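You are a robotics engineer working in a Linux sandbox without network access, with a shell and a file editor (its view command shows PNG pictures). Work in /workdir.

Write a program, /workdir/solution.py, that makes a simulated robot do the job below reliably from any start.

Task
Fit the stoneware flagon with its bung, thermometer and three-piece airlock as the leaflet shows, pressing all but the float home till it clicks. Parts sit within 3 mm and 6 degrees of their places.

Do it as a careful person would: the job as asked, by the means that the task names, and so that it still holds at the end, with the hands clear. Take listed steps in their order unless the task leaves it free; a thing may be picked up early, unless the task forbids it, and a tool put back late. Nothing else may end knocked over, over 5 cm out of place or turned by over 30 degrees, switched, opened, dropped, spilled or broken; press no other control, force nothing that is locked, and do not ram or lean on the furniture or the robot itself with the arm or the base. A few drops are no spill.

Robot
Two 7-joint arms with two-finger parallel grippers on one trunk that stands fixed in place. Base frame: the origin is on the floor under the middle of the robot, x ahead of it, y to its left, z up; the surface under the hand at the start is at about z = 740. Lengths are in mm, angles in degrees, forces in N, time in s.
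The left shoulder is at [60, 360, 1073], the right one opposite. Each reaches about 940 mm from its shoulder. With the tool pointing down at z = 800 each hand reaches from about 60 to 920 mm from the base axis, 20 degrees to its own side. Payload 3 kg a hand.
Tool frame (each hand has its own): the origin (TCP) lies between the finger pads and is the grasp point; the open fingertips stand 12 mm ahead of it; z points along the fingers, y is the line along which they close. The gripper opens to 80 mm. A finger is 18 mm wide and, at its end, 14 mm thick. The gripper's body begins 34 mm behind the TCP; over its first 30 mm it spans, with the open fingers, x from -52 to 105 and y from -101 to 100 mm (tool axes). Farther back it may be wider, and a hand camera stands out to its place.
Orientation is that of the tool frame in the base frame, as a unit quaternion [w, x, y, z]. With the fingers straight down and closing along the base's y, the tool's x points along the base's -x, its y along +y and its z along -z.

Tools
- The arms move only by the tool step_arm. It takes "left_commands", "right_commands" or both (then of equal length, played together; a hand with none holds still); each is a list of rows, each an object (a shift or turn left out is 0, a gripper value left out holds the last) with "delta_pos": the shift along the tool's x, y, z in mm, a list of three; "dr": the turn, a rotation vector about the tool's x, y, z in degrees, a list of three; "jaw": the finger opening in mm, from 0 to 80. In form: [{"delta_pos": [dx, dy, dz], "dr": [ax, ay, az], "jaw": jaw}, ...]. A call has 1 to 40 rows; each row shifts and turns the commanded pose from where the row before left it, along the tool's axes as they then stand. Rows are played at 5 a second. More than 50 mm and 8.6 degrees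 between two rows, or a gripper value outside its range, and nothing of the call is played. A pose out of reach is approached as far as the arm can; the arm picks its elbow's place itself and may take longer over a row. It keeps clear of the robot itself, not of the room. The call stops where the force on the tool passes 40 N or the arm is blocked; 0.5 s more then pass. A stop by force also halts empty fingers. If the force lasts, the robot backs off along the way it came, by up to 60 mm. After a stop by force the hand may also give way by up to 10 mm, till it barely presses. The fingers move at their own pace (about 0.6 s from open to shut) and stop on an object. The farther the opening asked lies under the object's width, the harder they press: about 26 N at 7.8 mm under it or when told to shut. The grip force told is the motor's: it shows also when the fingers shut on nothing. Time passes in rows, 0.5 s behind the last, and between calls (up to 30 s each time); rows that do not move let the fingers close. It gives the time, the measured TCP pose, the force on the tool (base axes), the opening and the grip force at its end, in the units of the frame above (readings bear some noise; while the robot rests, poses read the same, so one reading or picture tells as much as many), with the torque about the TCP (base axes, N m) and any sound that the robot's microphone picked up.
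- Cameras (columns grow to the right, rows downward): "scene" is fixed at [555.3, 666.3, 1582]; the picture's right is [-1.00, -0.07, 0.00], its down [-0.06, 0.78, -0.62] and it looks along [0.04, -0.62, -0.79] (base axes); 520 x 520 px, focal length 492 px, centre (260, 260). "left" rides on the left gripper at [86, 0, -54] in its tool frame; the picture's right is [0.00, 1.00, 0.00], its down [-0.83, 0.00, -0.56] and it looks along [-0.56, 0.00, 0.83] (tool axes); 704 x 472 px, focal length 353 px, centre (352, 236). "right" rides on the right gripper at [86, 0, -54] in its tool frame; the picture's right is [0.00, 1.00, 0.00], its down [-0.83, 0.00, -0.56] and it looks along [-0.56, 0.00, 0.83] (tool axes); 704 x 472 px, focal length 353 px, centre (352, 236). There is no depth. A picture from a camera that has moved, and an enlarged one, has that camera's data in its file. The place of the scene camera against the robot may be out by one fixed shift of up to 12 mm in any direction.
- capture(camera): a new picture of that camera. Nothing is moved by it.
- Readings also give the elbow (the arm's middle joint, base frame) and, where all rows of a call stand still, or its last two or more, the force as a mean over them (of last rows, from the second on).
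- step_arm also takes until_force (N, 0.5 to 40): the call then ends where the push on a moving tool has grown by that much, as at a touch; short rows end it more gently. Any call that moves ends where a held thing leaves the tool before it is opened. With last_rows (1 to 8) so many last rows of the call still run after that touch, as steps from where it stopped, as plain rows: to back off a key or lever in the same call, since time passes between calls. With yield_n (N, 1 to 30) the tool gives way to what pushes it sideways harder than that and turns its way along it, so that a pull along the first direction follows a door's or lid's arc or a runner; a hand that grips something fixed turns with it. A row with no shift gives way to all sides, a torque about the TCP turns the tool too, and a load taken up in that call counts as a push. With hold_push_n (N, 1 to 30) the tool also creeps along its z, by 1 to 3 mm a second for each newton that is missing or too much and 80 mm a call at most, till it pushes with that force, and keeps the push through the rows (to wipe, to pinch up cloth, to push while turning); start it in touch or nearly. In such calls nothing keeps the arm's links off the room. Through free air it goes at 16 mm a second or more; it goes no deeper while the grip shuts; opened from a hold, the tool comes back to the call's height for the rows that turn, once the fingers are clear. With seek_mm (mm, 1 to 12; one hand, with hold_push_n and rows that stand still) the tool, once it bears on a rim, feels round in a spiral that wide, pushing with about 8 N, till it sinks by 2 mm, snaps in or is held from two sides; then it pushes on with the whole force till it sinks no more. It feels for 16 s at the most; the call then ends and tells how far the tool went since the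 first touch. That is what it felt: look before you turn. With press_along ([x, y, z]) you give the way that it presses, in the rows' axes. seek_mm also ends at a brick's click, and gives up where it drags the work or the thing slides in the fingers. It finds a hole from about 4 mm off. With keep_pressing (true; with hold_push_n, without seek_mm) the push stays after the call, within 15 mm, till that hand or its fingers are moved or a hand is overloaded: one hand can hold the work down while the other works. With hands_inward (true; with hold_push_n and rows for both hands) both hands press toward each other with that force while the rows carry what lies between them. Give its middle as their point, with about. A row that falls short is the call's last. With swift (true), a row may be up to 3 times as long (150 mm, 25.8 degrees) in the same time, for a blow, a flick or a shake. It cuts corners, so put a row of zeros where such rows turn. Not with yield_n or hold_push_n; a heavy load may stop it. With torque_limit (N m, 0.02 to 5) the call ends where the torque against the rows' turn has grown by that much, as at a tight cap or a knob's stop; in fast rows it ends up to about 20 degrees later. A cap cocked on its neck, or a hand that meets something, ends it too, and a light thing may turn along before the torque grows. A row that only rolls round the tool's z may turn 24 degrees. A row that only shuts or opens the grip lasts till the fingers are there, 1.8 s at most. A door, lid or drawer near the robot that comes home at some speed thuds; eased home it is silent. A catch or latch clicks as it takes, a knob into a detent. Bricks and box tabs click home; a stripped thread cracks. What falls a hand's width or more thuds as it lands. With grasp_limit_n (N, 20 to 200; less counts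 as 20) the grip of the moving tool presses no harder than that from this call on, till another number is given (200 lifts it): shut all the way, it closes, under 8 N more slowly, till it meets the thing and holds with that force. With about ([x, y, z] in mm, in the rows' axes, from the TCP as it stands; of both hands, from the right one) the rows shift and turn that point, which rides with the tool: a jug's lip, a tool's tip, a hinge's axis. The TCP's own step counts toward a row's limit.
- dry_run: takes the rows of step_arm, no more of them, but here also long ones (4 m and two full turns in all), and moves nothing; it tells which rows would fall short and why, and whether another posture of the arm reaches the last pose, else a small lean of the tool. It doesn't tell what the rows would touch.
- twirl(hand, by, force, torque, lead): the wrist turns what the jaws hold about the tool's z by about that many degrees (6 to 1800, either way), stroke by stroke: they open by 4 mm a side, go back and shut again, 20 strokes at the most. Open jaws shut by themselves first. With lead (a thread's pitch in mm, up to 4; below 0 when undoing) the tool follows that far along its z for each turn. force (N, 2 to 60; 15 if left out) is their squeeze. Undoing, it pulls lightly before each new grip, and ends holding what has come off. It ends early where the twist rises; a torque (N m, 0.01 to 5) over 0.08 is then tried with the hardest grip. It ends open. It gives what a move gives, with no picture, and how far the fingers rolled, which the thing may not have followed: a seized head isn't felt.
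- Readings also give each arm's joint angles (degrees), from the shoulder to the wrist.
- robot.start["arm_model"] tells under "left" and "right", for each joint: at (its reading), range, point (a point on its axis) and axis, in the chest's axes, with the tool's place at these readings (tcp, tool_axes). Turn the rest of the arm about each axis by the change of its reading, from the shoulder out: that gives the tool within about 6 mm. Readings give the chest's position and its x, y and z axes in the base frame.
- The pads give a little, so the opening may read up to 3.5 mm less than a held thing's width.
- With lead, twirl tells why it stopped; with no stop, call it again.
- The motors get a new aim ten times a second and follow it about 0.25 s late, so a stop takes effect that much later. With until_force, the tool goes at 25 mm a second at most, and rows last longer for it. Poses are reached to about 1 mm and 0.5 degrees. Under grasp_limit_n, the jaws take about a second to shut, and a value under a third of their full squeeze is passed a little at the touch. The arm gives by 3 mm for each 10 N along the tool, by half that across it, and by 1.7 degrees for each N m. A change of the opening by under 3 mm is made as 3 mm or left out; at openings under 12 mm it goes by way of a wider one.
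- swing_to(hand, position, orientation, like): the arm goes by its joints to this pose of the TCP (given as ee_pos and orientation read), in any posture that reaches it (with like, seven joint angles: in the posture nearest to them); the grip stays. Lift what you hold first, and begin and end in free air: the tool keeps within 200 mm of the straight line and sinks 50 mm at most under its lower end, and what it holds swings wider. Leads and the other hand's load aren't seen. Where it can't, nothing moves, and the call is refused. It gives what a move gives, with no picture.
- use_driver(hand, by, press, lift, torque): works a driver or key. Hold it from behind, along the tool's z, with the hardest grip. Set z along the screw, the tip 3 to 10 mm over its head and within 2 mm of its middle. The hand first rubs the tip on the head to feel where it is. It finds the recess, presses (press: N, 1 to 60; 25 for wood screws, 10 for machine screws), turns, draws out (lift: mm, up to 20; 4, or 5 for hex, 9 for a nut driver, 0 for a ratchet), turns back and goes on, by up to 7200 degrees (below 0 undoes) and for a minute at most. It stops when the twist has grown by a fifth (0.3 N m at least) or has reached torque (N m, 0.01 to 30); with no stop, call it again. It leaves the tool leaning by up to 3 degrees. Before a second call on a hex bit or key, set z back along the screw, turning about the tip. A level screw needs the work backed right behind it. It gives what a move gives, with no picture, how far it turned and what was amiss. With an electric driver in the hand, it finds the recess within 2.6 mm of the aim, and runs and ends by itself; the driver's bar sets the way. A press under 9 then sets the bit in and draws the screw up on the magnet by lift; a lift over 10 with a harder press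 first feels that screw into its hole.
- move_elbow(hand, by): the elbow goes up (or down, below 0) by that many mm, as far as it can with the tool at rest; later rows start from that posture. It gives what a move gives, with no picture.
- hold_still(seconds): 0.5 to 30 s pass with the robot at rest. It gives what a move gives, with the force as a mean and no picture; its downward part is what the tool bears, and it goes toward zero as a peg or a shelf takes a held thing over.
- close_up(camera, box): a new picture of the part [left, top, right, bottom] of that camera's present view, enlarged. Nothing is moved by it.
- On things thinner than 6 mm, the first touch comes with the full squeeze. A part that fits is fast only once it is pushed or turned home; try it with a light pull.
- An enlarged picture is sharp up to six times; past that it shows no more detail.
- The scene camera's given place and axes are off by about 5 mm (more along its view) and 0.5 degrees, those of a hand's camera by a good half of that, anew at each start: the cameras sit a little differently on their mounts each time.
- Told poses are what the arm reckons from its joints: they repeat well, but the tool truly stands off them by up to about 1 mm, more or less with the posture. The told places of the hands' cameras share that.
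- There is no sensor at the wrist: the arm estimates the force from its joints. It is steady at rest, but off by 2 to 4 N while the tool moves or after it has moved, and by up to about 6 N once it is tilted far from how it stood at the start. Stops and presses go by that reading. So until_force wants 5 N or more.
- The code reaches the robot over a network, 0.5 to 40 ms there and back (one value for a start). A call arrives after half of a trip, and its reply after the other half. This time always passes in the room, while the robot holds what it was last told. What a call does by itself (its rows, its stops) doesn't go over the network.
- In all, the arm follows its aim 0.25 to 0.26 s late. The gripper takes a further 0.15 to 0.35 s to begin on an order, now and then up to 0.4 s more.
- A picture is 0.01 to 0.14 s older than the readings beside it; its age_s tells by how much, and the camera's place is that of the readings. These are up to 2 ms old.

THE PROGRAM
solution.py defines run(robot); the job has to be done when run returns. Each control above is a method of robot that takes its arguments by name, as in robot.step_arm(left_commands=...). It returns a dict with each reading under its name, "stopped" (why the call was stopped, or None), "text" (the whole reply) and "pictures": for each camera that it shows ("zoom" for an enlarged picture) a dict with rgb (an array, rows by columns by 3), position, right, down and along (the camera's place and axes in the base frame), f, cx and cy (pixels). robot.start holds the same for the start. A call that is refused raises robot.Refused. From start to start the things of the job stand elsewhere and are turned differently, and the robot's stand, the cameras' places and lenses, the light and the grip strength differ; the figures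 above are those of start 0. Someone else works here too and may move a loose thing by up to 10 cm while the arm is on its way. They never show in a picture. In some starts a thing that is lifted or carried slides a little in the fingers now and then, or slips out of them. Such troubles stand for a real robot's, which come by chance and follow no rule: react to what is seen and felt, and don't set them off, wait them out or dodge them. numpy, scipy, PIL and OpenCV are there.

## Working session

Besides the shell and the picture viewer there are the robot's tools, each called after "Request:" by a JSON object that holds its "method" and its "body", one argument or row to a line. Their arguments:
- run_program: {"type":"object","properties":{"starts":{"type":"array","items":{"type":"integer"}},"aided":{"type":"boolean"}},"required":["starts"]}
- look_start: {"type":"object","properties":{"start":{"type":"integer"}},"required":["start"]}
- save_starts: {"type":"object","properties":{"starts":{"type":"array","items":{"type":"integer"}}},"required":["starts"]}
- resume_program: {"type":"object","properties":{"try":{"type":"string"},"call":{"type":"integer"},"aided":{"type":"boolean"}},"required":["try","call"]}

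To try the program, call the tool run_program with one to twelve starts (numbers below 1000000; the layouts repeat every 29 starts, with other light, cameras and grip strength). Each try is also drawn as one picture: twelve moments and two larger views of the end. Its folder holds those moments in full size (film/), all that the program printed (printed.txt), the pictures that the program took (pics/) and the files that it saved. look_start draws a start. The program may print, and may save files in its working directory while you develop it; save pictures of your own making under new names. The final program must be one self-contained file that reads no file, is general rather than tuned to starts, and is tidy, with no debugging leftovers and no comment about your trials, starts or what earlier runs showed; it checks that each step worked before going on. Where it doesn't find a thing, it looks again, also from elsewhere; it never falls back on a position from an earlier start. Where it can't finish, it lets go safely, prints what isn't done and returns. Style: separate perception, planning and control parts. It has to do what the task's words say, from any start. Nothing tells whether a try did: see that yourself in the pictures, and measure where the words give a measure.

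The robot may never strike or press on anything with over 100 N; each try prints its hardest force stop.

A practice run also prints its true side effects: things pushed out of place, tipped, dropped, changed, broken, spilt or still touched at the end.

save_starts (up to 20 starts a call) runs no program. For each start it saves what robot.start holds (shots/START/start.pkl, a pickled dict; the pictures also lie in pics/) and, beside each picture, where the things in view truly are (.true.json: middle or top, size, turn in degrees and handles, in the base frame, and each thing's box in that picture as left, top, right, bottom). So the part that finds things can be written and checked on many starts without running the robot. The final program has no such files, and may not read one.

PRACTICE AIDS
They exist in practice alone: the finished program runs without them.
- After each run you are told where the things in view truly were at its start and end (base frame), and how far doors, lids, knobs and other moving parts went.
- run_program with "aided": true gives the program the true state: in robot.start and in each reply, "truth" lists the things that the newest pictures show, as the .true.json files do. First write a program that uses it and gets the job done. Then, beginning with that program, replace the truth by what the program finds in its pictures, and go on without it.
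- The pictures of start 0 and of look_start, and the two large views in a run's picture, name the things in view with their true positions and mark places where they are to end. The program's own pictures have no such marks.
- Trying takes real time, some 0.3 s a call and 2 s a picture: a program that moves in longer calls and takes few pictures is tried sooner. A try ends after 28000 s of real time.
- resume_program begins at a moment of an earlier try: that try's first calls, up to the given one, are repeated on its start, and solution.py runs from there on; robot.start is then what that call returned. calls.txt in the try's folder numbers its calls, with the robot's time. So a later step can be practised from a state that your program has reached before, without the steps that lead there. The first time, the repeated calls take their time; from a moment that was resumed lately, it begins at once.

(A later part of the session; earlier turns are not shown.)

```bash
cd /workdir; cat src/30_vision.py src/40_scene.py
```

```text
# ======================================================================================
# Perception
# ======================================================================================

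TABLE_RGB = np.array([62, 92, 82], np.float32)
COLOUR_SLACK = np.array([0.3, 0.07, 0.07], np.float32)

# A fitted pose, the share of its edge points that were found where they belong, and how many it has in view.
Fit = namedtuple("Fit", "pose share count")


def support(fit):
    return fit.count * (fit.share - 0.3)


def colour_features(rgb):
    logs = np.log(rgb + 6)
    return np.stack([logs[..., 1], logs[..., 0] - logs[..., 1], logs[..., 2] - logs[..., 1]], axis=-1)


def likeness(features, ranges):
    """1 within a colour's ranges, falling to 0 outside them."""
    beyond = np.maximum(ranges[..., 0] - features, features - ranges[..., 1])
    return np.exp(-((np.maximum(beyond, 0) / COLOUR_SLACK) ** 2).sum(-1))


def contrast(first, second):
    """How clearly two colours differ, from 0 to 1; a change of light counts less than one of hue."""
    gap = np.linalg.norm((first - second) * np.array([0.55, 1, 1], np.float32), axis=-1)
    return np.clip((gap - 0.03) / 0.15, 0, 1)


def table_gains(rgb):
    """Channel gains that bring the table, the commonest colour in view, to its reference."""
    pixels = cv2.resize(rgb, None, fx=0.125, fy=0.125, interpolation=cv2.INTER_AREA).reshape(-1, 3).astype(np.float32)
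    green = pixels[pixels[:, 1] > 1.12 * pixels[:, 0]]
    return TABLE_RGB / np.median(green if len(green) > 50 else pixels, axis=0)


class View:
    """A picture, the pose of its camera, and what of the robot stands in its way."""

    def __init__(self, picture, pose, gains, screens=(), hand=None):
        self.rgb = picture["rgb"].astype(np.float32) * gains
        self.pose, self.eye, self.screens, self.hand = pose, pose[:3, 3], list(screens), hand
        self.focal = picture["f"]
        self.centre = np.array([picture["cx"], picture["cy"]]) - 0.5
        self.size = np.array(self.rgb.shape[1::-1])
        self._blurred = {}

    def project(self, points):
        local = into(self.pose, points)
        return self.centre + self.focal * local[..., :2] / np.maximum(local[..., 2:], 1.0)

    def unsquash(self, tool, opening, width):
        """From now on, take shapes as squashed from this width to the opening of the fingers."""
        squash = min(1.0, (opening + 1) / width)
        to_camera = inverse(self.pose) @ tool @ np.diag([1, squash, 1, 1]) @ inverse(tool)
        self.pose = make_pose(inverse(to_camera)[:3, 3], to_camera[:3, :3].T)
        self.eye, self.screens = self.pose[:3, 3], finger_solids(tool, opening / squash)

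    def pixels_per_mm(self, point):
        return self.focal / max(into(self.pose, point)[2], 1.0)

    def in_frame(self, pixels, border=2):
        return ((pixels > border) & (pixels < self.size - 1 - border)).all(-1)

    def on_level(self, pixels, height):
        """Where the rays through these pixels meet a level plane; NaN where they do not."""
        flat = (np.asarray(pixels, float) - self.centre) / self.focal
        rays = np.concatenate([flat, np.ones_like(flat[..., :1])], axis=-1) @ self.pose[:3, :3].T
        return self.eye + rays * (height - self.eye[2]) / np.where(rays[..., 2:] < -0.05, rays[..., 2:], np.nan)

    def blurred(self, sigma):
        sigma = 0.7 * 1.5 ** round(np.log(max(sigma, 0.7) / 0.7) / np.log(1.5))
        if sigma not in self._blurred:
            self._blurred[sigma] = cv2.GaussianBlur(self.rgb, (0, 0), sigma)
        return self._blurred[sigma]

    def colours_at(self, pixels, sigma):
        flat = pixels.reshape(-1, 2).astype(np.float32)
        padded = np.zeros((-(-len(flat) // 1024) * 1024, 2), np.float32)
        padded[:len(flat)] = flat
        found = cv2.remap(self.blurred(sigma), padded.reshape(-1, 1024, 2), None, cv2.INTER_LINEAR,
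                          borderMode=cv2.BORDER_REPLICATE)
        return found.reshape(-1, 3)[:len(flat)].reshape(*pixels.shape[:-1], 3)

    def colour_map(self, colour):
        return likeness(colour_features(self.blurred(1.0)), COLOUR_RANGES[COLOUR_NAMES.index(colour)])


def hidden(eye, points, solids, margin=0.5):
    """Which of the points lie behind one of the solids, given as (shape, pose), from the eye."""
    blocked = np.zeros(len(points), bool)
    length = np.linalg.norm(eye - points, axis=1, keepdims=True)
    ways = (eye - points) / length
    for shape, pose in solids:
        size = shape.size + margin
        middle = carry(pose, shape.centre) - points
        nearest = (middle * ways).sum(1, keepdims=True)
        near = ~blocked & ((middle ** 2).sum(1) - nearest[:, 0] ** 2 < size ** 2)
        if near.any():
            steps = np.clip(nearest[near] + size * np.linspace(-1, 1, 41), 1.5 + 2 * abs(margin), length[near])
            probes = points[near, None] + steps[..., None] * ways[near, None]
            blocked[near] = shape.blocks_view(into(pose, probes), margin).any(1)
    return blocked


def outline(view, shape, pose, spacing):
    """The edges that a single solid does not hide itself, in the base frame."""
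    eye = into(pose, view.eye)
    edges = shape.edges(eye, spacing)
    return placed(picked(edges, ~hidden(eye, edges.points, [(shape, np.eye(4))], margin=-0.25)), pose)


def seen_edges(view, shape, pose, spacing, others=(), with_openings=True):
    """The shape's edges that the view should show, in the base frame."""
    members, runs = shape.members(pose), []
    for member, where in members:
        openings = member.openings(into(where, view.eye), spacing) if with_openings else []
        edges = joined([outline(view, member, where, spacing)] + [placed(rim, where) for _, rim in openings])
        screens = list(others) + [solid for solid in members if solid[0] is not member]
        runs.append(picked(edges, ~hidden(view.eye, edges.points, screens)))
    return joined(runs)


def share_in_view(view, shape, pose, others):
    """How much of a solid's outline lies in the picture and clear of the other solids."""
    points = carry(pose, shape.edges(into(pose, view.eye), shape.size / 8).points)
    shown = view.in_frame(view.project(points)) & ~hidden(view.eye, points, others + view.screens)
    return float(shown.mean()) if len(points) > 5 else 0.0


def picture_normals(view, edges):
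    """The edges' pixels, and unit vectors across them that point outward."""
    pixels = view.project(edges.points)
    along = view.project(edges.points + 0.01 * edges.tangents) - pixels
    normals = unit(np.stack([along[:, 1], -along[:, 0]], axis=1))
    outward = view.project(edges.points + 0.01 * edges.outward) - pixels
    return pixels, normals * np.where((normals * outward).sum(1, keepdims=True) < 0, -1, 1)


def edge_evidence(inner, outer, colours):
    """How much two colours look like the inside and the outside of an edge."""
    ranges = COLOUR_RANGES[colours]
    own = likeness(inner, ranges)
    return own * contrast(inner, outer) * (1 - 0.5 * likeness(outer, ranges))


def shifted_evidence(view, edges, shifts, grain):
    """For each shift and each edge point: the evidence for it, and whether it lies in the picture."""
    across = max(1.5, grain * view.pixels_per_mm(edges.points.mean(axis=0)))
    normals = picture_normals(view, edges)[1]
    pixels = view.project(edges.points + shifts[:, None])
    inner, outer = (colour_features(view.colours_at(pixels + side * across * normals, across / 2))
                    for side in (-1, 1))
    shown = view.in_frame(pixels)
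    return edge_evidence(inner, outer, edges.colours) * shown, shown


def match_scores(view, shape, pose, shifts, grain, others=(), with_openings=False):
    """How well the picture bears out the shape at the pose, moved by each of the shifts (0 to 1)."""
    edges = seen_edges(view, shape, pose, max(grain, shape.size / 8), with_openings=with_openings)
    edges = picked(edges, ~np.isin(edges.colours, [COLOUR_NAMES.index("ink"), COLOUR_NAMES.index("steel")]))
    if len(edges.points) < 6:
        return np.zeros(len(shifts))
    evidence, shown = shifted_evidence(view, edges, shifts, grain)
    free = ~hidden(view.eye, edges.points, others)
    return (evidence * free).sum(1) / np.maximum((shown & free).sum(1), 0.7 * len(edges.points))


def locate_edges(view, edges, reach):
    """Search the picture across each edge, up to reach pixels: offsets found and their evidence."""
    pixels, normals = picture_normals(view, edges)
    step = max(0.6, reach / 10)
    offsets = step * np.arange(-14, 15)
    sideways = normals[:, None, ::-1] * [1, -1] * 1.5 * step
    line = pixels[:, None] + offsets[:, None] * normals[:, None]
    rgb = np.mean([view.colours_at(line + k * sideways, step) for k in (-1, 0, 1)], axis=0)
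    features = colour_features(rgb)
    slope = np.linalg.norm(rgb[:, 2:] - rgb[:, :-2], axis=-1)
    before, here, after = slope[:, 2:-4], slope[:, 3:-3], slope[:, 4:-2]
    evidence = edge_evidence(features[:, :-8], features[:, 8:], edges.colours[:, None])
    evidence = evidence * ((here >= before) & (here > after)) * view.in_frame(line[:, 4:-4], 3 * step)
    merit = evidence * np.sqrt(here / (here.max(1, keepdims=True) + 1e-6)) * np.exp(-(offsets[4:-4] / reach) ** 2)
    best = (np.arange(len(pixels)), merit.argmax(1))
    curvature = np.minimum(before[best] - 2 * here[best] + after[best], -1e-6)
    found = offsets[4:-4][best[1]] + step * np.clip(0.5 * (before[best] - after[best]) / curvature, -0.5, 0.5)
    return pixels, normals, found, evidence[best]


def nudged(pose, pivot, change):
    """The pose shifted by change[:3] and turned about the pivot by the rotation vector change[3:]."""
    rotation = turn(change[3:], 1.0)
    return make_pose(pivot + rotation @ (pose[:3, 3] - pivot) + change[:3], rotation @ pose[:3, :3])


def fit_pose(views, edges_of, guess, pivot, doubt, reaches, axes=np.eye(3)):
    """Move a pose till its edges lie on those in the pictures.

    edges_of(view, pose) gives the edges; doubt is how far the guess may be out along and about
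    the axes; reaches are the search widths in mm, coarse to fine.
    """
    basis = np.kron(np.eye(2), axes)
    firmness = basis @ np.diag(1 / np.square(doubt)) @ basis.T
    pose, change, share = guess, np.zeros(6), 0.0
    for reach in reaches:
        slopes, gaps, weights, limits = [], [], [], []
        for view in views:
            edges = edges_of(view, pose)
            edges = picked(edges, view.in_frame(view.project(edges.points), 4))
            if len(edges.points) == 0:
                continue
            scale = view.pixels_per_mm(edges.points.mean(axis=0))
            pixels, normals, found, evidence = locate_edges(view, edges, max(3.0, reach * scale))
            moves = [np.broadcast_to(way, edges.points.shape) for way in np.eye(3)]
            moves += [np.radians(np.cross(way, edges.points - pivot - change[:3])) for way in np.eye(3)]
            slopes.append(np.stack([((view.project(edges.points + 0.01 * move) - pixels) * normals).sum(1)
                                    for move in moves], axis=1) / (0.01 * scale))
            gaps.append(found / scale)
            weights.append(evidence)
            limits.append(np.full(len(found), max(0.3, 1.2 / scale)))
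        if sum(map(len, gaps)) < 12:
            return Fit(pose, 0.0, 0)
        slopes, gaps, weights, limits = map(np.concatenate, (slopes, gaps, weights, limits))
        step = np.zeros(6)
        for width in np.geomspace(reach, max(reach / 5, 0.1), 5):
            trust = weights / (1 + ((gaps - slopes @ step) / width) ** 2) ** 2 / max(reach / 3, 0.3) ** 2
            step = np.linalg.solve(slopes.T @ (slopes * trust[:, None]) + firmness,
                                   slopes.T @ (trust * gaps) - firmness @ change)
        change += step
        pose = nudged(guess, pivot, change)
        share = float(np.mean((weights > 0.15) & (np.abs(gaps - slopes @ step) < limits)))
    return Fit(pose, share, len(gaps))


def best_spin(view, shape, pose, spacing):
    """The pose turned about its z so that the holes and the parts that stand off the axis match best."""
    spins = np.linspace(0, shape.spin_period, 1 + round(shape.spin_period / 2.5))[:-1]
    poses = [pose @ make_pose(rotation=turn(Z, spin)) for spin in spins]
    marks, scores = [], np.zeros(len(poses))
    for member, where in shape.members(pose):
        marks.append((where[:3, 3], outline(view, member, where, spacing)))
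        marks += [(carry(where, centre), placed(rim, where))
                  for centre, rim in member.openings(into(where, view.eye), spacing)]
    for centre, edges in marks:
        if np.hypot(*into(pose, centre)[:2]) > 1 and len(edges.points):
            shifts = np.array([carry(spun, into(pose, centre)) for spun in poses]) - centre
            scores += shifted_evidence(view, edges, shifts, 0.8)[0].sum(1)
    as_before = np.minimum(spins, shape.spin_period - spins) < 8
    return poses[int(np.argmax(scores * (1 + 0.3 * as_before)))]


def fit_shape(view, shape, guess, doubt, others=(), reach=4.0, axes=np.eye(3)):
    """Fit a shape to one picture: coarsely first, then turned to its best spin and with all its detail."""
    others = list(others) + view.screens
    spacing = max(shape.size / 30, 2.5 / view.pixels_per_mm(carry(guess, shape.centre)))

    def fit(pose, reaches, with_openings):
        return fit_pose([view], lambda v, p: seen_edges(v, shape, p, spacing, others, with_openings), pose,
                        carry(pose, shape.centre), doubt, reaches, axes)

    pose = fit(guess, np.geomspace(reach, 1.0, 4), not shape.spin_period).pose
    if shape.spin_period:
        pose = best_spin(view, shape, pose, spacing)
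    return fit(pose, (1.5, 0.8, 0.5, 0.5), True)


def finger_solids(tool, opening):
    return [(piece, tool @ make_pose(rotation=turn(Z, side)) @ make_pose(Y * opening / 2))
            for piece in FINGER for side in (0, 180)]


def finger_edges(opening):
    """The sharp edges of the two pads as the hand's camera sees them, in the tool frame."""
    runs = []
    for side in (-1, 1):
        for start, end, outward, colour in (((8.75, 9.4, -4), (8.75, 9.4, 7), side * Y, "pad"),
                                            ((8.75, 14.25, -4), (8.75, 14.25, 7), side * Y, "white"),
                                            ((8.75, 2.5, 9.65), (8.75, 8, 9.65), Z, "pad"),
                                            ((-8.75, 3, -5.45), (-8.75, 7, -5.45), -X, "pad")):
            ends = (np.array([start, end]) + Y * opening / 2) * [1, side, 1]
            runs.append(straight_run(*ends, outward, colour, 0.35))
    return joined(runs)


def resting_pose(name, lean, yaw, floor=TABLE_Z):
    """A thing that bears on a level floor, with its mark above the origin."""
    rotation = turn(Z, yaw) @ turn(Y, lean)
    position = -rotation @ LOOKS[name].mark
    position[2] = floor - (SHAPES[name].hull() @ rotation[2]).min()
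    if name == "thermometer" and lean == 0:
        position[2] += 4        # it stands in a blind hole of the block
    return make_pose(position, rotation)


def lean_of(pose):
    return angle(pose[:3, 2], Z)


def body(name, pose):
    return carry(pose, SHAPES[name].hull())


def at_rest(name, pose):
    """Whether a thing lies or stands on the table by itself."""
    lean = min(LOOKS[name].rests, key=lambda lean: abs(lean - lean_of(pose)))
    return abs(lean - lean_of(pose)) < 7 and abs(body(name, pose)[:, 2].min() - TABLE_Z) < 7


def middle(name, pose):
    return carry(pose, SHAPES[name].centre)


class Scene:
    """What is known of the table top: the poses of the things, and the walls behind and beside it."""

    WAYS = np.array([heading(degrees) for degrees in range(-85, 275, 5)])
    WALLS = slice(0, 21)    # the ways in which a wall may stand at the table's edge

    def __init__(self):
        self.poses = {}     # of the things that no hand holds
        self.lost = {}      # where things that are being searched for were last seen
        self.grips = {}     # hand: (part, its pose in the tool frame)
        self.fitted = []    # the parts that are home
        self.handled = set()    # the parts that have been gripped; they may since have fallen anywhere
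        self.hole_line = X  # from the fitted bung's big hole to its small one
        self.table_extents = np.full(len(self.WAYS), -np.inf)

    def solids(self, but=()):
        return [(SHAPES[name], pose) for name, pose in self.poses.items() if name not in but]

    def obstacles(self):
        return self.solids() + [(SHAPES[name], pose) for name, pose in self.lost.items()]

    def holder(self, name):
        return next((hand for hand, grip in self.grips.items() if grip[0] == name), None)

    def missing(self):
        return [name for name in LOOKS if name not in self.poses and name not in self.fitted and not self.holder(name)]

    def group(self, name):
        """The things that move with this one."""
        return [name] + (self.fitted if name == "flagon" else [])

    def assembly(self):
        return Stack([(SHAPES[name], inverse(self.poses["flagon"]) @ self.poses[name]) for name in self.fitted])

    def forget(self, name):
        self.lost.update({member: self.poses.pop(member) for member in self.group(name) if member in self.poses})

    def place(self, name, pose):
        if name == "flagon":
            pose = make_pose([*pose[:2, 3], TABLE_Z], axes_along(Z, self.hole_line))
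        for member in self.group(name):
            self.poses[member] = pose if member == name else self.seat(member)
            self.lost.pop(member, None)

    def turn_holes(self, hole_line):
        self.hole_line = hole_line
        self.place("flagon", self.poses["flagon"])

    def off_seat(self, name):
        """How far a part stands beside its seat and above it, and how far it leans."""
        pose = self.poses[name]
        offset = middle(name, pose) - middle(name, self.seat(name))
        return float(np.hypot(*offset[:2])), float(offset[2]), lean_of(pose)

    def seat(self, name):
        fitting = FITTINGS[name]
        return self.poses[fitting.host] @ make_pose(fitting.seat)

    def entrance(self, name):
        return carry(self.seat(name), Z * FITTINGS[name].depth)

    def top(self):
        """The height of the tallest thing but the leaflet."""
        return max([TABLE_Z + SHAPES["flagon"].length]
                   + [carry(pose, shape.hull())[:, 2].max() for shape, pose in self.obstacles()
                      if shape is not SHAPES["leaflet"]])

    def floor_under(self, point):
        """The height of the table, or of the block, under a hand's fingers at this point."""
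        top = TABLE_Z + SHAPES["block"].corners[:, 1].max()
        on_block = "block" in self.poses and point[2] > top and SHAPES["block"].distance(
            into(self.poses["block"], [*point[:2], top])) < 15
        return top if on_block else TABLE_Z

    def edge_gap(self, points, ways=slice(None)):
        """How far within the table's edges the points lie."""
        return (self.table_extents[ways] - points @ self.WAYS[ways].T).min(-1)

    def gap_to_things(self, points, but):
        """For each point, its distance from the nearest thing."""
        return np.min([shape.distance(into(pose, points)) for shape, pose in self.solids(but)]
                      + [np.full(len(points), np.inf)], axis=0)

    def widen_table(self, view):
        """The table reaches at least as far as the picture shows its top."""
        green = cv2.erode((view.colour_map("table") > 0.5).astype(np.uint8), np.ones((5, 5)))
        count, labels = cv2.connectedComponents(green)
        if count > 1:
            rows, columns = np.nonzero(labels == 1 + np.bincount(labels[labels > 0] - 1).argmax())
            points = view.on_level(np.stack([columns, rows], axis=1)[::7], TABLE_Z)
            self.table_extents = np.fmax(self.table_extents, np.fmax.reduce(points @ self.WAYS.T))

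    def marked_spots(self, view, name, height, propped):
        """Clusters of places at this height where the picture shows the thing's colour and nothing known."""
        looks = LOOKS[name]
        grid = np.stack(np.meshgrid(np.arange(150, 1200, looks.grain), np.arange(-850, 850, looks.grain),
                                    [height], indexing="ij"), axis=-1)[:, :, 0]
        pixels = view.project(grid)
        marked = view.in_frame(pixels)
        columns, rows = np.round(pixels[marked]).astype(int).T
        marked[marked] = cv2.dilate(view.colour_map(looks.colour), np.ones((3, 3)))[rows, columns] > 0.5
        marked[marked] = self.edge_gap(grid[marked]) > 0
        if propped:
            marked[marked] = self.gap_to_things(grid[marked], [name, "leaflet"]) < SHAPES[name].length + 10
        marked[marked] = ~hidden(view.eye, grid[marked], self.solids(but=self.group(name)) + view.screens, 2.0)
        count, labels = cv2.connectedComponents(cv2.dilate(marked.astype(np.uint8), np.ones((3, 3))))
        clusters = sorted((grid[marked & (labels == label)] for label in range(1, count)), key=len, reverse=True)
        return [cluster[::1 + len(cluster) // 700] for cluster in clusters[:4 if propped else 8]]

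    def stances(self, name, propped):
        """The leans and floor heights at which a thing is searched for: at rest, or borne by other things."""
        if not propped:
            return [(lean, TABLE_Z) for lean in LOOKS[name].rests]
        stances = list(itertools.product(range(0, 181, 15), (TABLE_Z, TABLE_Z + 30)))
        if FITTINGS[name].host in self.poses:
            stances += itertools.product((0, 15, 30, 45, 90, 180), [self.entrance(name)[2] - 8])
        return stances

    def candidates(self, view, name, propped):
        """Poses at which the picture may show the thing, best first, each with its score."""
        shape, looks, found = SHAPES[name], LOOKS[name], []
        others = self.solids(but=[name]) + view.screens
        for lean, floor in self.stances(name, propped):
            yaws = [0] if isinstance(shape, Lathe) and lean % 180 == 0 else range(0, 360, 12 if propped else 8)
            poses = [resting_pose(name, lean, yaw, floor) for yaw in yaws]
            for spots in self.marked_spots(view, name, carry(poses[0], looks.mark)[2], propped):
                centre = spots.mean(axis=0)
                tried = [shifted(pose, centre * [1, 1, 0]) for pose in poses]
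                scores = np.array([match_scores(view, shape, pose, spots - centre, looks.grain, others)
                                   for pose in tried])
                k, spot = np.unravel_index(scores.argmax(), scores.shape)
                found.append((scores[k, spot], shifted(tried[k], spots[spot] - centre)))
        return sorted(found, key=lambda pair: -pair[0])

    def is_plausible(self, view, name, pose):
        """Whether enough of a part shows to trust its fit, and it neither hovers nor lies within another thing."""
        if name not in PARTS:
            return True
        points = body(name, pose)
        gap = self.gap_to_things(np.vstack([points, (points + points.mean(axis=0)) / 2]), [name]).min()
        borne = at_rest(name, pose) or (gap < 15 and points[:, 2].min() > TABLE_Z - 10)
        return borne and share_in_view(view, SHAPES[name], pose, self.solids(but=[name])) > 0.55

    def is_gone(self, view, name):
        """Whether the picture shows the thing's place well, but not the thing."""
        shape, pose, others = SHAPES[name], self.poses[name], self.solids(but=[name])
        if share_in_view(view, shape, pose, others) < 0.5:
            return False
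        shifts = LOOKS[name].grain * np.array([0 * X, X, -X, Y, -Y])
        return match_scores(view, shape, pose, shifts, LOOKS[name].grain, others + view.screens).max() < 0.15


def better(fit, other):
    """The first fit, unless the other one is clearly better."""
    return other if support(other) > support(fit) + 0.05 * other.count else fit


def bore_shade(view, pose, radius):
    """How much darker than its rim the picture shows the far side of a bore in a part's lower end."""
    radial = np.array([heading(bearing(into(pose, view.eye)) + degrees) for degrees in range(70, 291, 10)])
    rings = carry(pose, [(radius + 0.7) * radial + 0.7 * Z, (radius - 0.7) * radial + 1.5 * Z])
    rim, bore = view.colours_at(view.project(rings), 0.15 * view.pixels_per_mm(pose[:3, 3])).mean(-1) + 10
    return np.median(np.log(rim / bore))


def right_way_round(view, name, fit, fit_from):
    """Turn a fit end for end if the cup's stem, or the near end of the float or the cap, shows that it is wrong."""
    if name not in BARREL_MIDDLES:
        return fit
    turned = fit_from(fit.pose @ make_pose(2 * BARREL_MIDDLES[name] * Z, turn(X, 180)))
    if name not in BORES:
        return better(fit, turned)
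    eye = into(fit.pose, view.eye)
    if max(-eye[2], eye[2] - SHAPES[name].length) < 0.18 * np.linalg.norm(eye):
        return fit
    if eye[2] < 0:
        return turned if bore_shade(view, fit.pose, BORES[name]) < 0.1 else fit
    return turned if bore_shade(view, turned.pose, BORES[name]) > 0.14 else fit


def fit_loose(view, name, guess, others, propped=False):
    """Fit a thing that no hand holds: at a known height if it rests on the table, else free to all sides."""
    lean = 3.0 if name == "thermometer" or abs(guess[2, 2]) < 0.9 else 0.05
    doubt = (15,) * 6 if propped else (8, 8, 0.05 + lean / 3, lean, lean, 10)

    def fit_from(pose):
        return fit_shape(view, SHAPES[name], pose, doubt, others, (2 if propped else 1.5) * LOOKS[name].grain)

    return right_way_round(view, name, fit_from(guess), fit_from)


def fit_held(view, name, tool, expected, others):
    """Fit a part between the pads, where it may have slid and swung about the line of the grip."""
    shape, closing, pad = SHAPES[name], tool[:3, 1], carry(tool, Z * PAD_Z)
    slides = np.arange(-24, 25, 2.0)
    shifts = np.array([[x, 0, z] for x in slides for z in slides]) @ tool[:3, :3].T
    guesses = []
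    for swing in range(-84, 85, 6):
        pose = nudged(expected, pad, np.append(np.zeros(3), swing * closing))
        scores = match_scores(view, shape, pose, shifts, 1.5, others + view.screens, not shape.spin_period)
        guesses.append((scores.max(), shifted(pose, shifts[scores.argmax()])))
    guesses.sort(key=lambda pair: -pair[0])

    def fit_from(pose):
        return fit_shape(view, shape, pose, (0.5, 4, 4, 8, 1.5, 8), others, 3.0, axes_along(pose[:3, 2], closing))

    fit = better(fit_from(expected), max((fit_from(pose) for _, pose in guesses[:6]), key=support))
    return right_way_round(view, name, fit, fit_from)
```

```bash
cd /workdir; cat src/45_eyes.py; cat src/90_dev.py; cat mk.sh; cat sm.py; cat lg.sh st.sh
```

```text
def camera_pose(picture):
    return make_pose(picture["position"], np.transpose([picture["right"], picture["down"], picture["along"]]))


class Eyes:
    """Takes pictures with the hand cameras and keeps the scene up to date from them."""

    def __init__(self, link, scene):
        self.link, self.scene = link, scene
        pictures = link.reading["pictures"]
        self.mounts = {hand: inverse(link.tool(hand)) @ camera_pose(pictures[hand]) for hand in HANDS}
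        self.lenses = {hand: pictures[hand] for hand in HANDS}
        self.gains = {hand: table_gains(pictures[hand]["rgb"]) for hand in HANDS}
        self.corrections = {hand: np.eye(4) for hand in HANDS}
        for hand in HANDS:
            scene.widen_table(self._view(hand, pictures[hand]))

    def _view(self, hand, picture, pose=None):
        tool = self.link.tool(hand)
        screens = finger_solids(tool, self.link.opening(hand))
        if hand in self.scene.grips:
            name, hold = self.scene.grips[hand]
            screens.append((SHAPES[name], tool @ hold))
        pose = camera_pose(picture) if pose is None else pose
        return View(picture, pose @ self.corrections[hand], self.gains[hand], screens, hand)

    def wide(self, hand):
        view = self._view(hand, self.link.call("capture", camera=hand)["pictures"][hand])
        self.scene.widen_table(view)
        return view

    def zoom(self, hand, points, margin):
        """An enlarged picture of these points and so many mm around them."""
        whole = self._view(hand, self.lenses[hand], self.link.tool(hand) @ self.mounts[hand])
        pixels, border = whole.project(points), margin * whole.pixels_per_mm(points.mean(axis=0))
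        low, high = np.clip([pixels.min(axis=0) - border, pixels.max(axis=0) + border], 0, whole.size)
        half = whole.size * np.clip(((high - low) / whole.size).max(), 1 / 6, 1) / 2
        centre = np.clip((low + high) / 2, half, whole.size - half)
        box = np.concatenate([centre - half, centre + half]).tolist()
        return self._view(hand, self.link.call("close_up", camera=hand, box=box)["pictures"]["zoom"])

    def zoom_on(self, hand, name, pose, margin=10):
        return self.zoom(hand, body(name, pose), margin)

    def finger_views(self, hand):
        """A picture of each pad, with the opening at which it was taken."""
        opening = self.link.opening(hand)
        pads = np.split(carry(self.link.tool(hand), finger_edges(opening).points), 2)
        return {self.zoom(hand, pad, 8): opening for pad in pads}

    def calibrate(self, hand, finger_views):
        """Learn from the look of the fingers how the camera truly sits on the hand."""
        tool, camera = self.link.tool(hand), next(iter(finger_views)).pose
        seen, share, _ = fit_pose(finger_views, lambda view, pose: placed(finger_edges(finger_views[view]), pose),
                                  tool, camera[:3, 3], (3, 3, 3, 0.15, 0.15, 0.15), (7, 5, 3, 2, 1, 0.5, 0.3))
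        if share > 0.6:
            self.corrections[hand] = inverse(camera) @ tool @ inverse(seen) @ camera
        return share > 0.6

    def confirm(self, hand, name, leeway=0.0):
        """Measure a thing closely where it is believed to be; False if it isn't there."""
        guess, others = self.scene.poses[name], self.scene.solids(but=[name])
        if name == "flagon" and self.scene.fitted:
            return self.confirm_assembly(hand)
        fit = fit_loose(self.zoom_on(hand, name, guess), name, guess, others, not at_rest(name, guess))
        found = fit.share > LOOKS[name].good - leeway
        if found:
            self.scene.place(name, fit.pose)
        return found

    def confirm_assembly(self, hand):
        """Measure the flagon's place and turn by the parts that stand in it."""
        stack, guess = self.scene.assembly(), self.scene.poses["flagon"]
        points = carry(guess, stack.hull())
        view = self.zoom(hand, points[points[:, 2] > TABLE_Z + SHAPES["flagon"].length - 1], 8)
        fit = fit_shape(view, stack, guess, (8, 8, 0.05, 0.05, 0.05, 10), self.scene.solids(but=self.scene.fitted), 5.0)
        found = fit.share > 0.45 and fit.count > 60
        if found:
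            self.scene.hole_line = fit.pose[:3, 0]
            self.scene.place("flagon", fit.pose)
        return found

    def search(self, view, name, propped=False):
        """Look for a thing all over a picture just taken, and at the likely places more closely."""
        others = self.scene.solids(but=[name])
        guesses = [pose for score, pose in self.scene.candidates(view, name, propped)[:12] if score > 0.35]
        for _ in range(3):
            if not guesses:
                break
            close = self.zoom_on(view.hand, name, guesses[0], margin=25)
            here = [np.linalg.norm(view.project(middle(name, pose)) - view.project(middle(name, guesses[0])))
                    < (SHAPES[name].size + 15) * view.pixels_per_mm(middle(name, pose)) for pose in guesses]
            fits = [fit_loose(close, name, guess, others, propped) for guess in itertools.compress(guesses, here)]
            fits = [fit for fit in fits
                    if fit.share > LOOKS[name].good and self.scene.is_plausible(view, name, fit.pose)]
            if fits:
                self.scene.place(name, max(fits, key=lambda fit: fit.share).pose)
                return True
            guesses = [guess for guess, near in zip(guesses, here) if not near]
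        return False

    def find(self, view, name):
        """Look for a thing on the table, and for a part that may have fallen also in its seat and on other things."""
        if self.search(view, name):
            return True
        return name in self.scene.handled and (self.find_at_seat(view.hand, name) or self.search(view, name, True))

    def take_stock(self, hand):
        """Forget the things that are no longer where they were, and search for all that are missing."""
        view = self.wide(hand)
        for name in LOOKS:
            if name in self.scene.poses and name not in self.scene.fitted and self.scene.is_gone(view, name):
                self.scene.forget(name)
        for name in self.scene.missing():
            self.find(view, name)
        return view

    def track(self, hand, name):
        """Take stock, and measure one thing closely wherever in the view it now is; False if it isn't found."""
        view = self.take_stock(hand)
        if name not in self.scene.poses:
            return False
        if not self.confirm(hand, name):
            self.scene.forget(name)
            if not (self.find(view, name) and self.confirm(hand, name)):
                self.scene.forget(name)
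        return name in self.scene.poses

    def measure_hold(self, hand):
        """Measure how the part lies in the fingers; False if it can't be made out."""
        name, hold = self.scene.grips.pop(hand)
        tool = self.link.tool(hand)
        view = self.zoom_on(hand, name, tool @ hold, margin=16)
        if name == "bung":
            view.unsquash(tool, self.link.opening(hand), 2 * SHAPES[name].radius)
        fit = fit_held(view, name, tool, tool @ hold, self.scene.solids())
        self.scene.grips[hand] = name, inverse(tool) @ fit.pose if fit.share > 0.45 else hold
        return fit.share > 0.45

    def find_at_seat(self, hand, name):
        """Look for a part upright in its seat, home or not; False if it isn't there."""
        fitting = FITTINGS[name]
        if fitting.host not in self.scene.poses or (fitting.host in PARTS and fitting.host not in self.scene.fitted):
            return False
        seat, others = self.scene.seat(name), self.scene.solids(but=[name])
        view = self.zoom_on(hand, name, shifted(seat, Z * 4), margin=12)
        # A part without a catch falls all the way, and only its top shows then.
        heights, play, good = (np.arange(0, fitting.depth, 4.0), 1.5, 0.5) if fitting.clicks else ([0], 0.1, 0.38)
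        fits = [fit_shape(view, SHAPES[name], shifted(seat, Z * height), (1.5, 1.5, play, 2, 2, 10), others, 3.0)
                for height in heights]
        fit = max(fits, key=lambda fit: fit.share - 0.008 * abs(fit.pose[2, 3] - seat[2, 3]))
        found = fit.share > good and fit.count > 25
        if found:
            self.scene.place(name, fit.pose)
        return found


# ---- development harness (not part of the final program)
import pickle, time, traceback
_LOG = open("log.txt", "w")
_NAMES = {'stoneware flagon': 'flagon', 'airlock float': 'float', 'two-hole bung': 'bung', 'thermometer': 'thermometer',
          'airlock cup': 'cup', 'airlock cap': 'cap', 'oak block': 'block', 'leaflet': 'leaflet'}
_TRUTH, _STATE = {}, {"n": 0, "clock": 0, "pic": 0}
np.set_printoptions(precision=1, suppress=True, linewidth=200)
def log(*a): print(f"[{_STATE['n']} t{_STATE['clock']:.0f}]", *a, file=_LOG, flush=True)
_print = print
def print(*a, **k):
    _print(*a, **k)
    if "file" not in k: log("PRINT", *a)
_call = Link.call
def _logged_call(self, control, **arguments):
    _STATE["n"] += 1
    try: reply = _call(self, control, **arguments)
    except Setback as e:
        log("REFUSED", control, e); raise
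    _STATE["clock"] = self.reading["clock"]
    if control in ("capture", "close_up"):
        _TRUTH.clear()
        for t in reply.get("truth") or []: _TRUTH[_NAMES.get(t["name"])] = t
    if control == "dry_run": log("  dry", len(next(iter(arguments.values()))), reply["text"][:230].replace("\n", " "))
    if control in ("move_elbow", "swing_to"): log("  " + control, arguments["hand"][0], np.round(reply[arguments["hand"] + "_joint angles"]).astype(int))
    if control == "step_arm":
        hand = "left" if "left_commands" in arguments else "right"
        extra = [l[:250] for l in reply["text"].splitlines() if not l.startswith(("left", "right", "chest", "clock", "stops so far"))]
        log("  step", hand[0], len(arguments[hand + "_commands"]), np.array(reply[hand + "_ee_pos"]), "F", self.force(hand), "w", self.opening(hand),
            "J", np.round(reply[hand + "_joint angles"]).astype(int), "el", np.round(reply[hand + "_elbow"]).astype(int), extra or "")
    return reply
Link.call = _logged_call
def _error(name, pose):
    t = _TRUTH.get(name)
    if not t: return ""
    tilt = angle(pose[:3, 2], Z)
    return f"ERR {middle(name, pose) - t['centre']} tilt {tilt:.1f}/{t['tilt']}"
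def _picture(view, name, pose, tag, others, shape):
    im = np.clip(view.rgb[:, :, ::-1], 0, 255).astype("u1").copy()
    e = seen_edges(view, shape, pose, 4 / view.pixels_per_mm(middle(name, pose)), list(others) + view.screens)
    for u, v in view.project(e.points):
        if abs(u) < 5000 and abs(v) < 5000: cv2.circle(im, (int(u * 16), int(v * 16)), 10, (0, 255, 255), -1, cv2.LINE_AA, 4)
    cv2.putText(im, f"{_STATE['n']} {tag}", (4, 18), 0, 0.6, (255, 255, 0), 2)
    cv2.imwrite(f"o{_STATE['n']:04d}_{name}.jpg", im)
_FITS = []
_fit_shape = fit_shape
def fit_shape(view, shape, guess, doubt, others=(), *a, **k):
    out = _fit_shape(view, shape, guess, doubt, others, *a, **k)
    _FITS.append((out[1], view, ([n for n in SHAPES if SHAPES[n] is shape] + ['flagon'])[0], out[0], others, guess, shape, out))
    return out
def _wrap_eyes(method):
    plain = getattr(Eyes, method)
    def wrapped(self, *a, **k):
        _FITS.clear(); t0 = time.time()
        out = plain(self, *a, **k)
        if time.time() - t0 > 5: log("SLOW", method, a[1:], round(time.time() - t0))
        if _FITS:
            share, view, name, pose, others, guess, shape, fit = max(_FITS, key=(lambda f: f[0]) if method == 'search' else (lambda f: support(f[7])))
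            extra = ""
            if method == "measure_hold":
                hold = self.scene.grips[a[0]][1]; pose = self.link.tool(a[0]) @ hold
                extra = f"pad {into(hold, Z * PAD_Z)} tip {hold[:3, 3]} tilt {upright_tilt(hold):.1f} roll {np.degrees(hold[1, 2]):.1f}"
            if method == "find_at_seat": extra = f"off seat {middle(name, pose) - middle(name, self.scene.seat(name))}"
            if isinstance(shape, Stack): extra = f"holes {bearing(pose[:3, 0]):.1f} true {_TRUTH.get('bung', {}).get('yaw')} " + _error("bung", pose @ make_pose(Z * 102))
            log(method, name, out is not None and out is not False, "shares", [round(f[0], 2) for f in _FITS], "n", fit.count, middle(name, pose), _error(name, pose), extra)
            _picture(view, name, pose, f"{method} {share:.2f}", others, shape)
            if method != "search":
                rgb = (view.rgb / self.gains[view.hand]).round().astype("u1")
                pickle.dump(dict(method=method, name=name, png=cv2.imencode(".png", rgb)[1], f=view.focal, centre=view.centre, pose=view.pose, gains=self.gains[view.hand],
                                 tool=self.link.tool(view.hand), opening=self.link.opening(view.hand), poses=dict(self.scene.poses), grips=dict(self.scene.grips),
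                                 fitted=list(self.scene.fitted), guess=_FITS[0][5], fit=pose, truth=dict(_TRUTH)), open(f"v{_STATE['n']:04d}.pkl", "wb"))
        elif method != "search": log(method, a[:1], out)
        return out
    setattr(Eyes, method, wrapped)
for _m in ("confirm", "search", "measure_hold", "find_at_seat", "calibrate"): _wrap_eyes(_m)
def _wrap_planner(method):
    plain = getattr(Planner, method)
    def wrapped(self, *a):
        t0 = time.time(); out = plain(self, *a)
        log("PLAN", method, a, out if not isinstance(out, Option) else (round(out.cost, 1), out.hand, out.station, "theta", out.push if out.hold is None else round(upright_tilt(out.hold)), "short", out.short), f"{time.time() - t0:.1f}s")
        return out
    setattr(Planner, method, wrapped)
for _m in ("pick_to_fit", "pick_to_move", "place_held", "set_down_held", "tamp", "sweep", "hole_line_for_cup"): _wrap_planner(_m)
_sunk = Job.sunk
def _logged_sunk(self, hand):
    out = _sunk(self, hand)
    if _STATE.get("sunk") != _STATE["n"]: log("SUNK", round(out, 1))
    _STATE["sunk"] = _STATE["n"]
    return out
Job.sunk = _logged_sunk
_forget = Scene.forget
def _logged_forget(self, name):
    log("forget", name); _forget(self, name)
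Scene.forget = _logged_forget
_is_gone = Scene.is_gone
def _logged_gone(self, view, name):
    out = _is_gone(self, view, name)
    if out:
        log("GONE", name, _error(name, self.poses[name])); _picture(view, name, self.poses[name], "gone", [], SHAPES[name])
    return out
Scene.is_gone = _logged_gone
import os
_attempt = Job.attempt
def _saved_attempt(self, name):
    state = dict(scene=self.scene.__dict__, eyes={k: v for k, v in self.eyes.__dict__.items() if k not in ("link", "scene")},
                 reading={k: v for k, v in self.link.reading.items() if k != "pictures"}, clicks=self.link.clicks, n=_STATE["n"], calibrated=self.calibrated)
    pickle.dump(state, open(f"state{_STATE['n']:04d}_{name}.pkl", "wb"))
    log("ATTEMPT", name)
    return _attempt(self, name)
Job.attempt = _saved_attempt
_run = run
def run(robot):
    if not os.path.exists("/workdir/resume.pkl"):
        return _run(robot)
    state = pickle.load(open("/workdir/resume.pkl", "rb"))
    job = Job.__new__(Job)
    job.link, job.scene, job.eyes = Link(robot), Scene(), Eyes.__new__(Eyes)
    job.link.reading = {**state["reading"], **robot.start}; job.link.clicks = state["clicks"]
    job.scene.__dict__.update(state["scene"]); job.eyes.__dict__.update(state["eyes"], link=job.link, scene=job.scene)
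    job.planner = Planner(job.link, job.scene); job.arms = Arms(job.link, job.scene, job.planner); job.calibrated = state["calibrated"]; job.viewed = Counter(); job.misses = Counter()
    if "wall_levels" in state["scene"]:
        job.scene.table_extents[:] = 1500; job.scene.table_extents[:21] = job.scene.wall_levels; job.scene.table_extents[53] = -300
        job.scene.handled = {n for n in PARTS if n not in job.scene.poses}
    _STATE["n"] = state["n"]
    if os.path.exists("/workdir/script.py"):
        return exec(open("/workdir/script.py").read(), {**globals(), "job": job})
    print(list(itertools.takewhile(job.fit, [name for name in PARTS if name not in job.scene.fitted])))
    job.finish()
#!/bin/bash
cd /workdir
if [ "$1" = final ]; then cat src/[1-8]*.py > solution.py; else cat src/*.py > solution.py; fi
python3 -m py_compile solution.py && wc -l solution.py
import re,sys,glob
import numpy as np
for pat in sys.argv[1:]:
  for d in sorted(glob.glob('/workdir/runs/'+pat),key=lambda d:(d.split('_start')[0],int(d.split('_start')[1]))):
    L=open(d+'/log.txt').read().splitlines(); out=[]; cur=None; lean=set()
    for l in L:
        n=l[1:].split()[0]; b=l.split('] ',1)[1] if '] ' in l else ''
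        if b.startswith('ATTEMPT'): out.append(f'\n  {b.split()[1][:5]}@{n}'); last=None; holds=0
        elif b.startswith('PLAN') and 'hole_line' not in b:
            m=re.search(r"PLAN (\w+).*?\(np.float64\(([\d.]+)\), '(\w)\w+', array\(\[(.*?)\]\), 'theta', (.*), 'short', ([\d.]+)",b)
            if m:
                st=[float(x) for x in m[4].split(',')]; out.append(f"{m[1].replace('pick_to_','').replace('_held','')}:{m[3]} y{st[3]:.0f} t{st[4]:.0f} θ{m[5][:12]}"+(f" s{float(m[6]):.0f}" if float(m[6]) else ''))
            else: out.append(b.split()[1]+':NONE')
        elif b.startswith('measure_hold') and 'pad' in b:
            pad=np.array(re.search(r'pad \[(.*?)\]',b)[1].split(),float); t=float(re.search(r'\] tilt (\S+) roll',b)[1]); holds+=1
            sh=max(map(float,re.search(r'shares \[(.*?)\]',b)[1].split(',')))
            if last is not None and (np.abs(pad-last[0]).max()>2.5 or abs(t-last[1])>4): out.append(f'SLID@{n}({pad[0]-last[0][0]:.0f},{pad[2]-last[0][2]:.0f},{t-last[1]:.0f}°)')
            if sh<0.6 or 'False' in b: out.append(f'hold{sh}@{n}')
            last=pad,t
        elif b.startswith('find_at_seat'):
            sh=max(map(float,re.search(r'shares \[(.*?)\]',b)[1].split(','))); out.append(f'h{holds} seat{sh}')
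        elif b.startswith('PRINT'): out.append('«'+b[6:].split(': ',1)[-1]+'»')
        elif b.startswith('confirm') and 'False' in b: out.append(f'no-{b.split()[1]}@{n}')
        elif b.startswith('GONE'): out.append(f'GONE-{b.split()[1]}@{n}')
        elif b.startswith('REFUSED'): out.append(f'REFUSED@{n}')
        if 'heard' in b: out.append('+'+'/'.join(re.findall(r"heard: ([^']*)",b))[:20])
        if 'leant' in b or 'struck' in b: out.append(f'LEANT@{n}')
        m=re.search(r'ERR \[(.*?)\]',b)
        if m and ' True ' in b:
            e=np.array(m[1].split(),float)
            if np.abs(e).max()>(4 if b.startswith('search') else 2.2): out.append(f'ERR-{b.split()[0]}-{b.split()[1]}@{n}={np.abs(e).max():.0f}')
    print(d.split('/')[-1],' '.join(out))
#!/bin/bash
# lg.sh run from to [all]
f=/workdir/runs/$1/log.txt
awk -v a=$2 -v b=$3 '{n=substr($1,2)+0; if(n>=a&&n<=b)print}' $f | if [ "$4" = all ]; then cat; else grep -v "  step\|  dry"; fi | sed 's/np.float64//; s/array//; s/shares //' | cut -c1-${W:-210}
#!/bin/bash
W=400 ./lg.sh $1 $2 $3 all | sed 's/ el \[[^]]*\]//; s/True \[[^]]*\]/ok/; s/  */ /g; s/the force on the tool changed by.*/FORCE/' | grep -v " dry\|SUNK" | cut -c1-${C:-170}
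```

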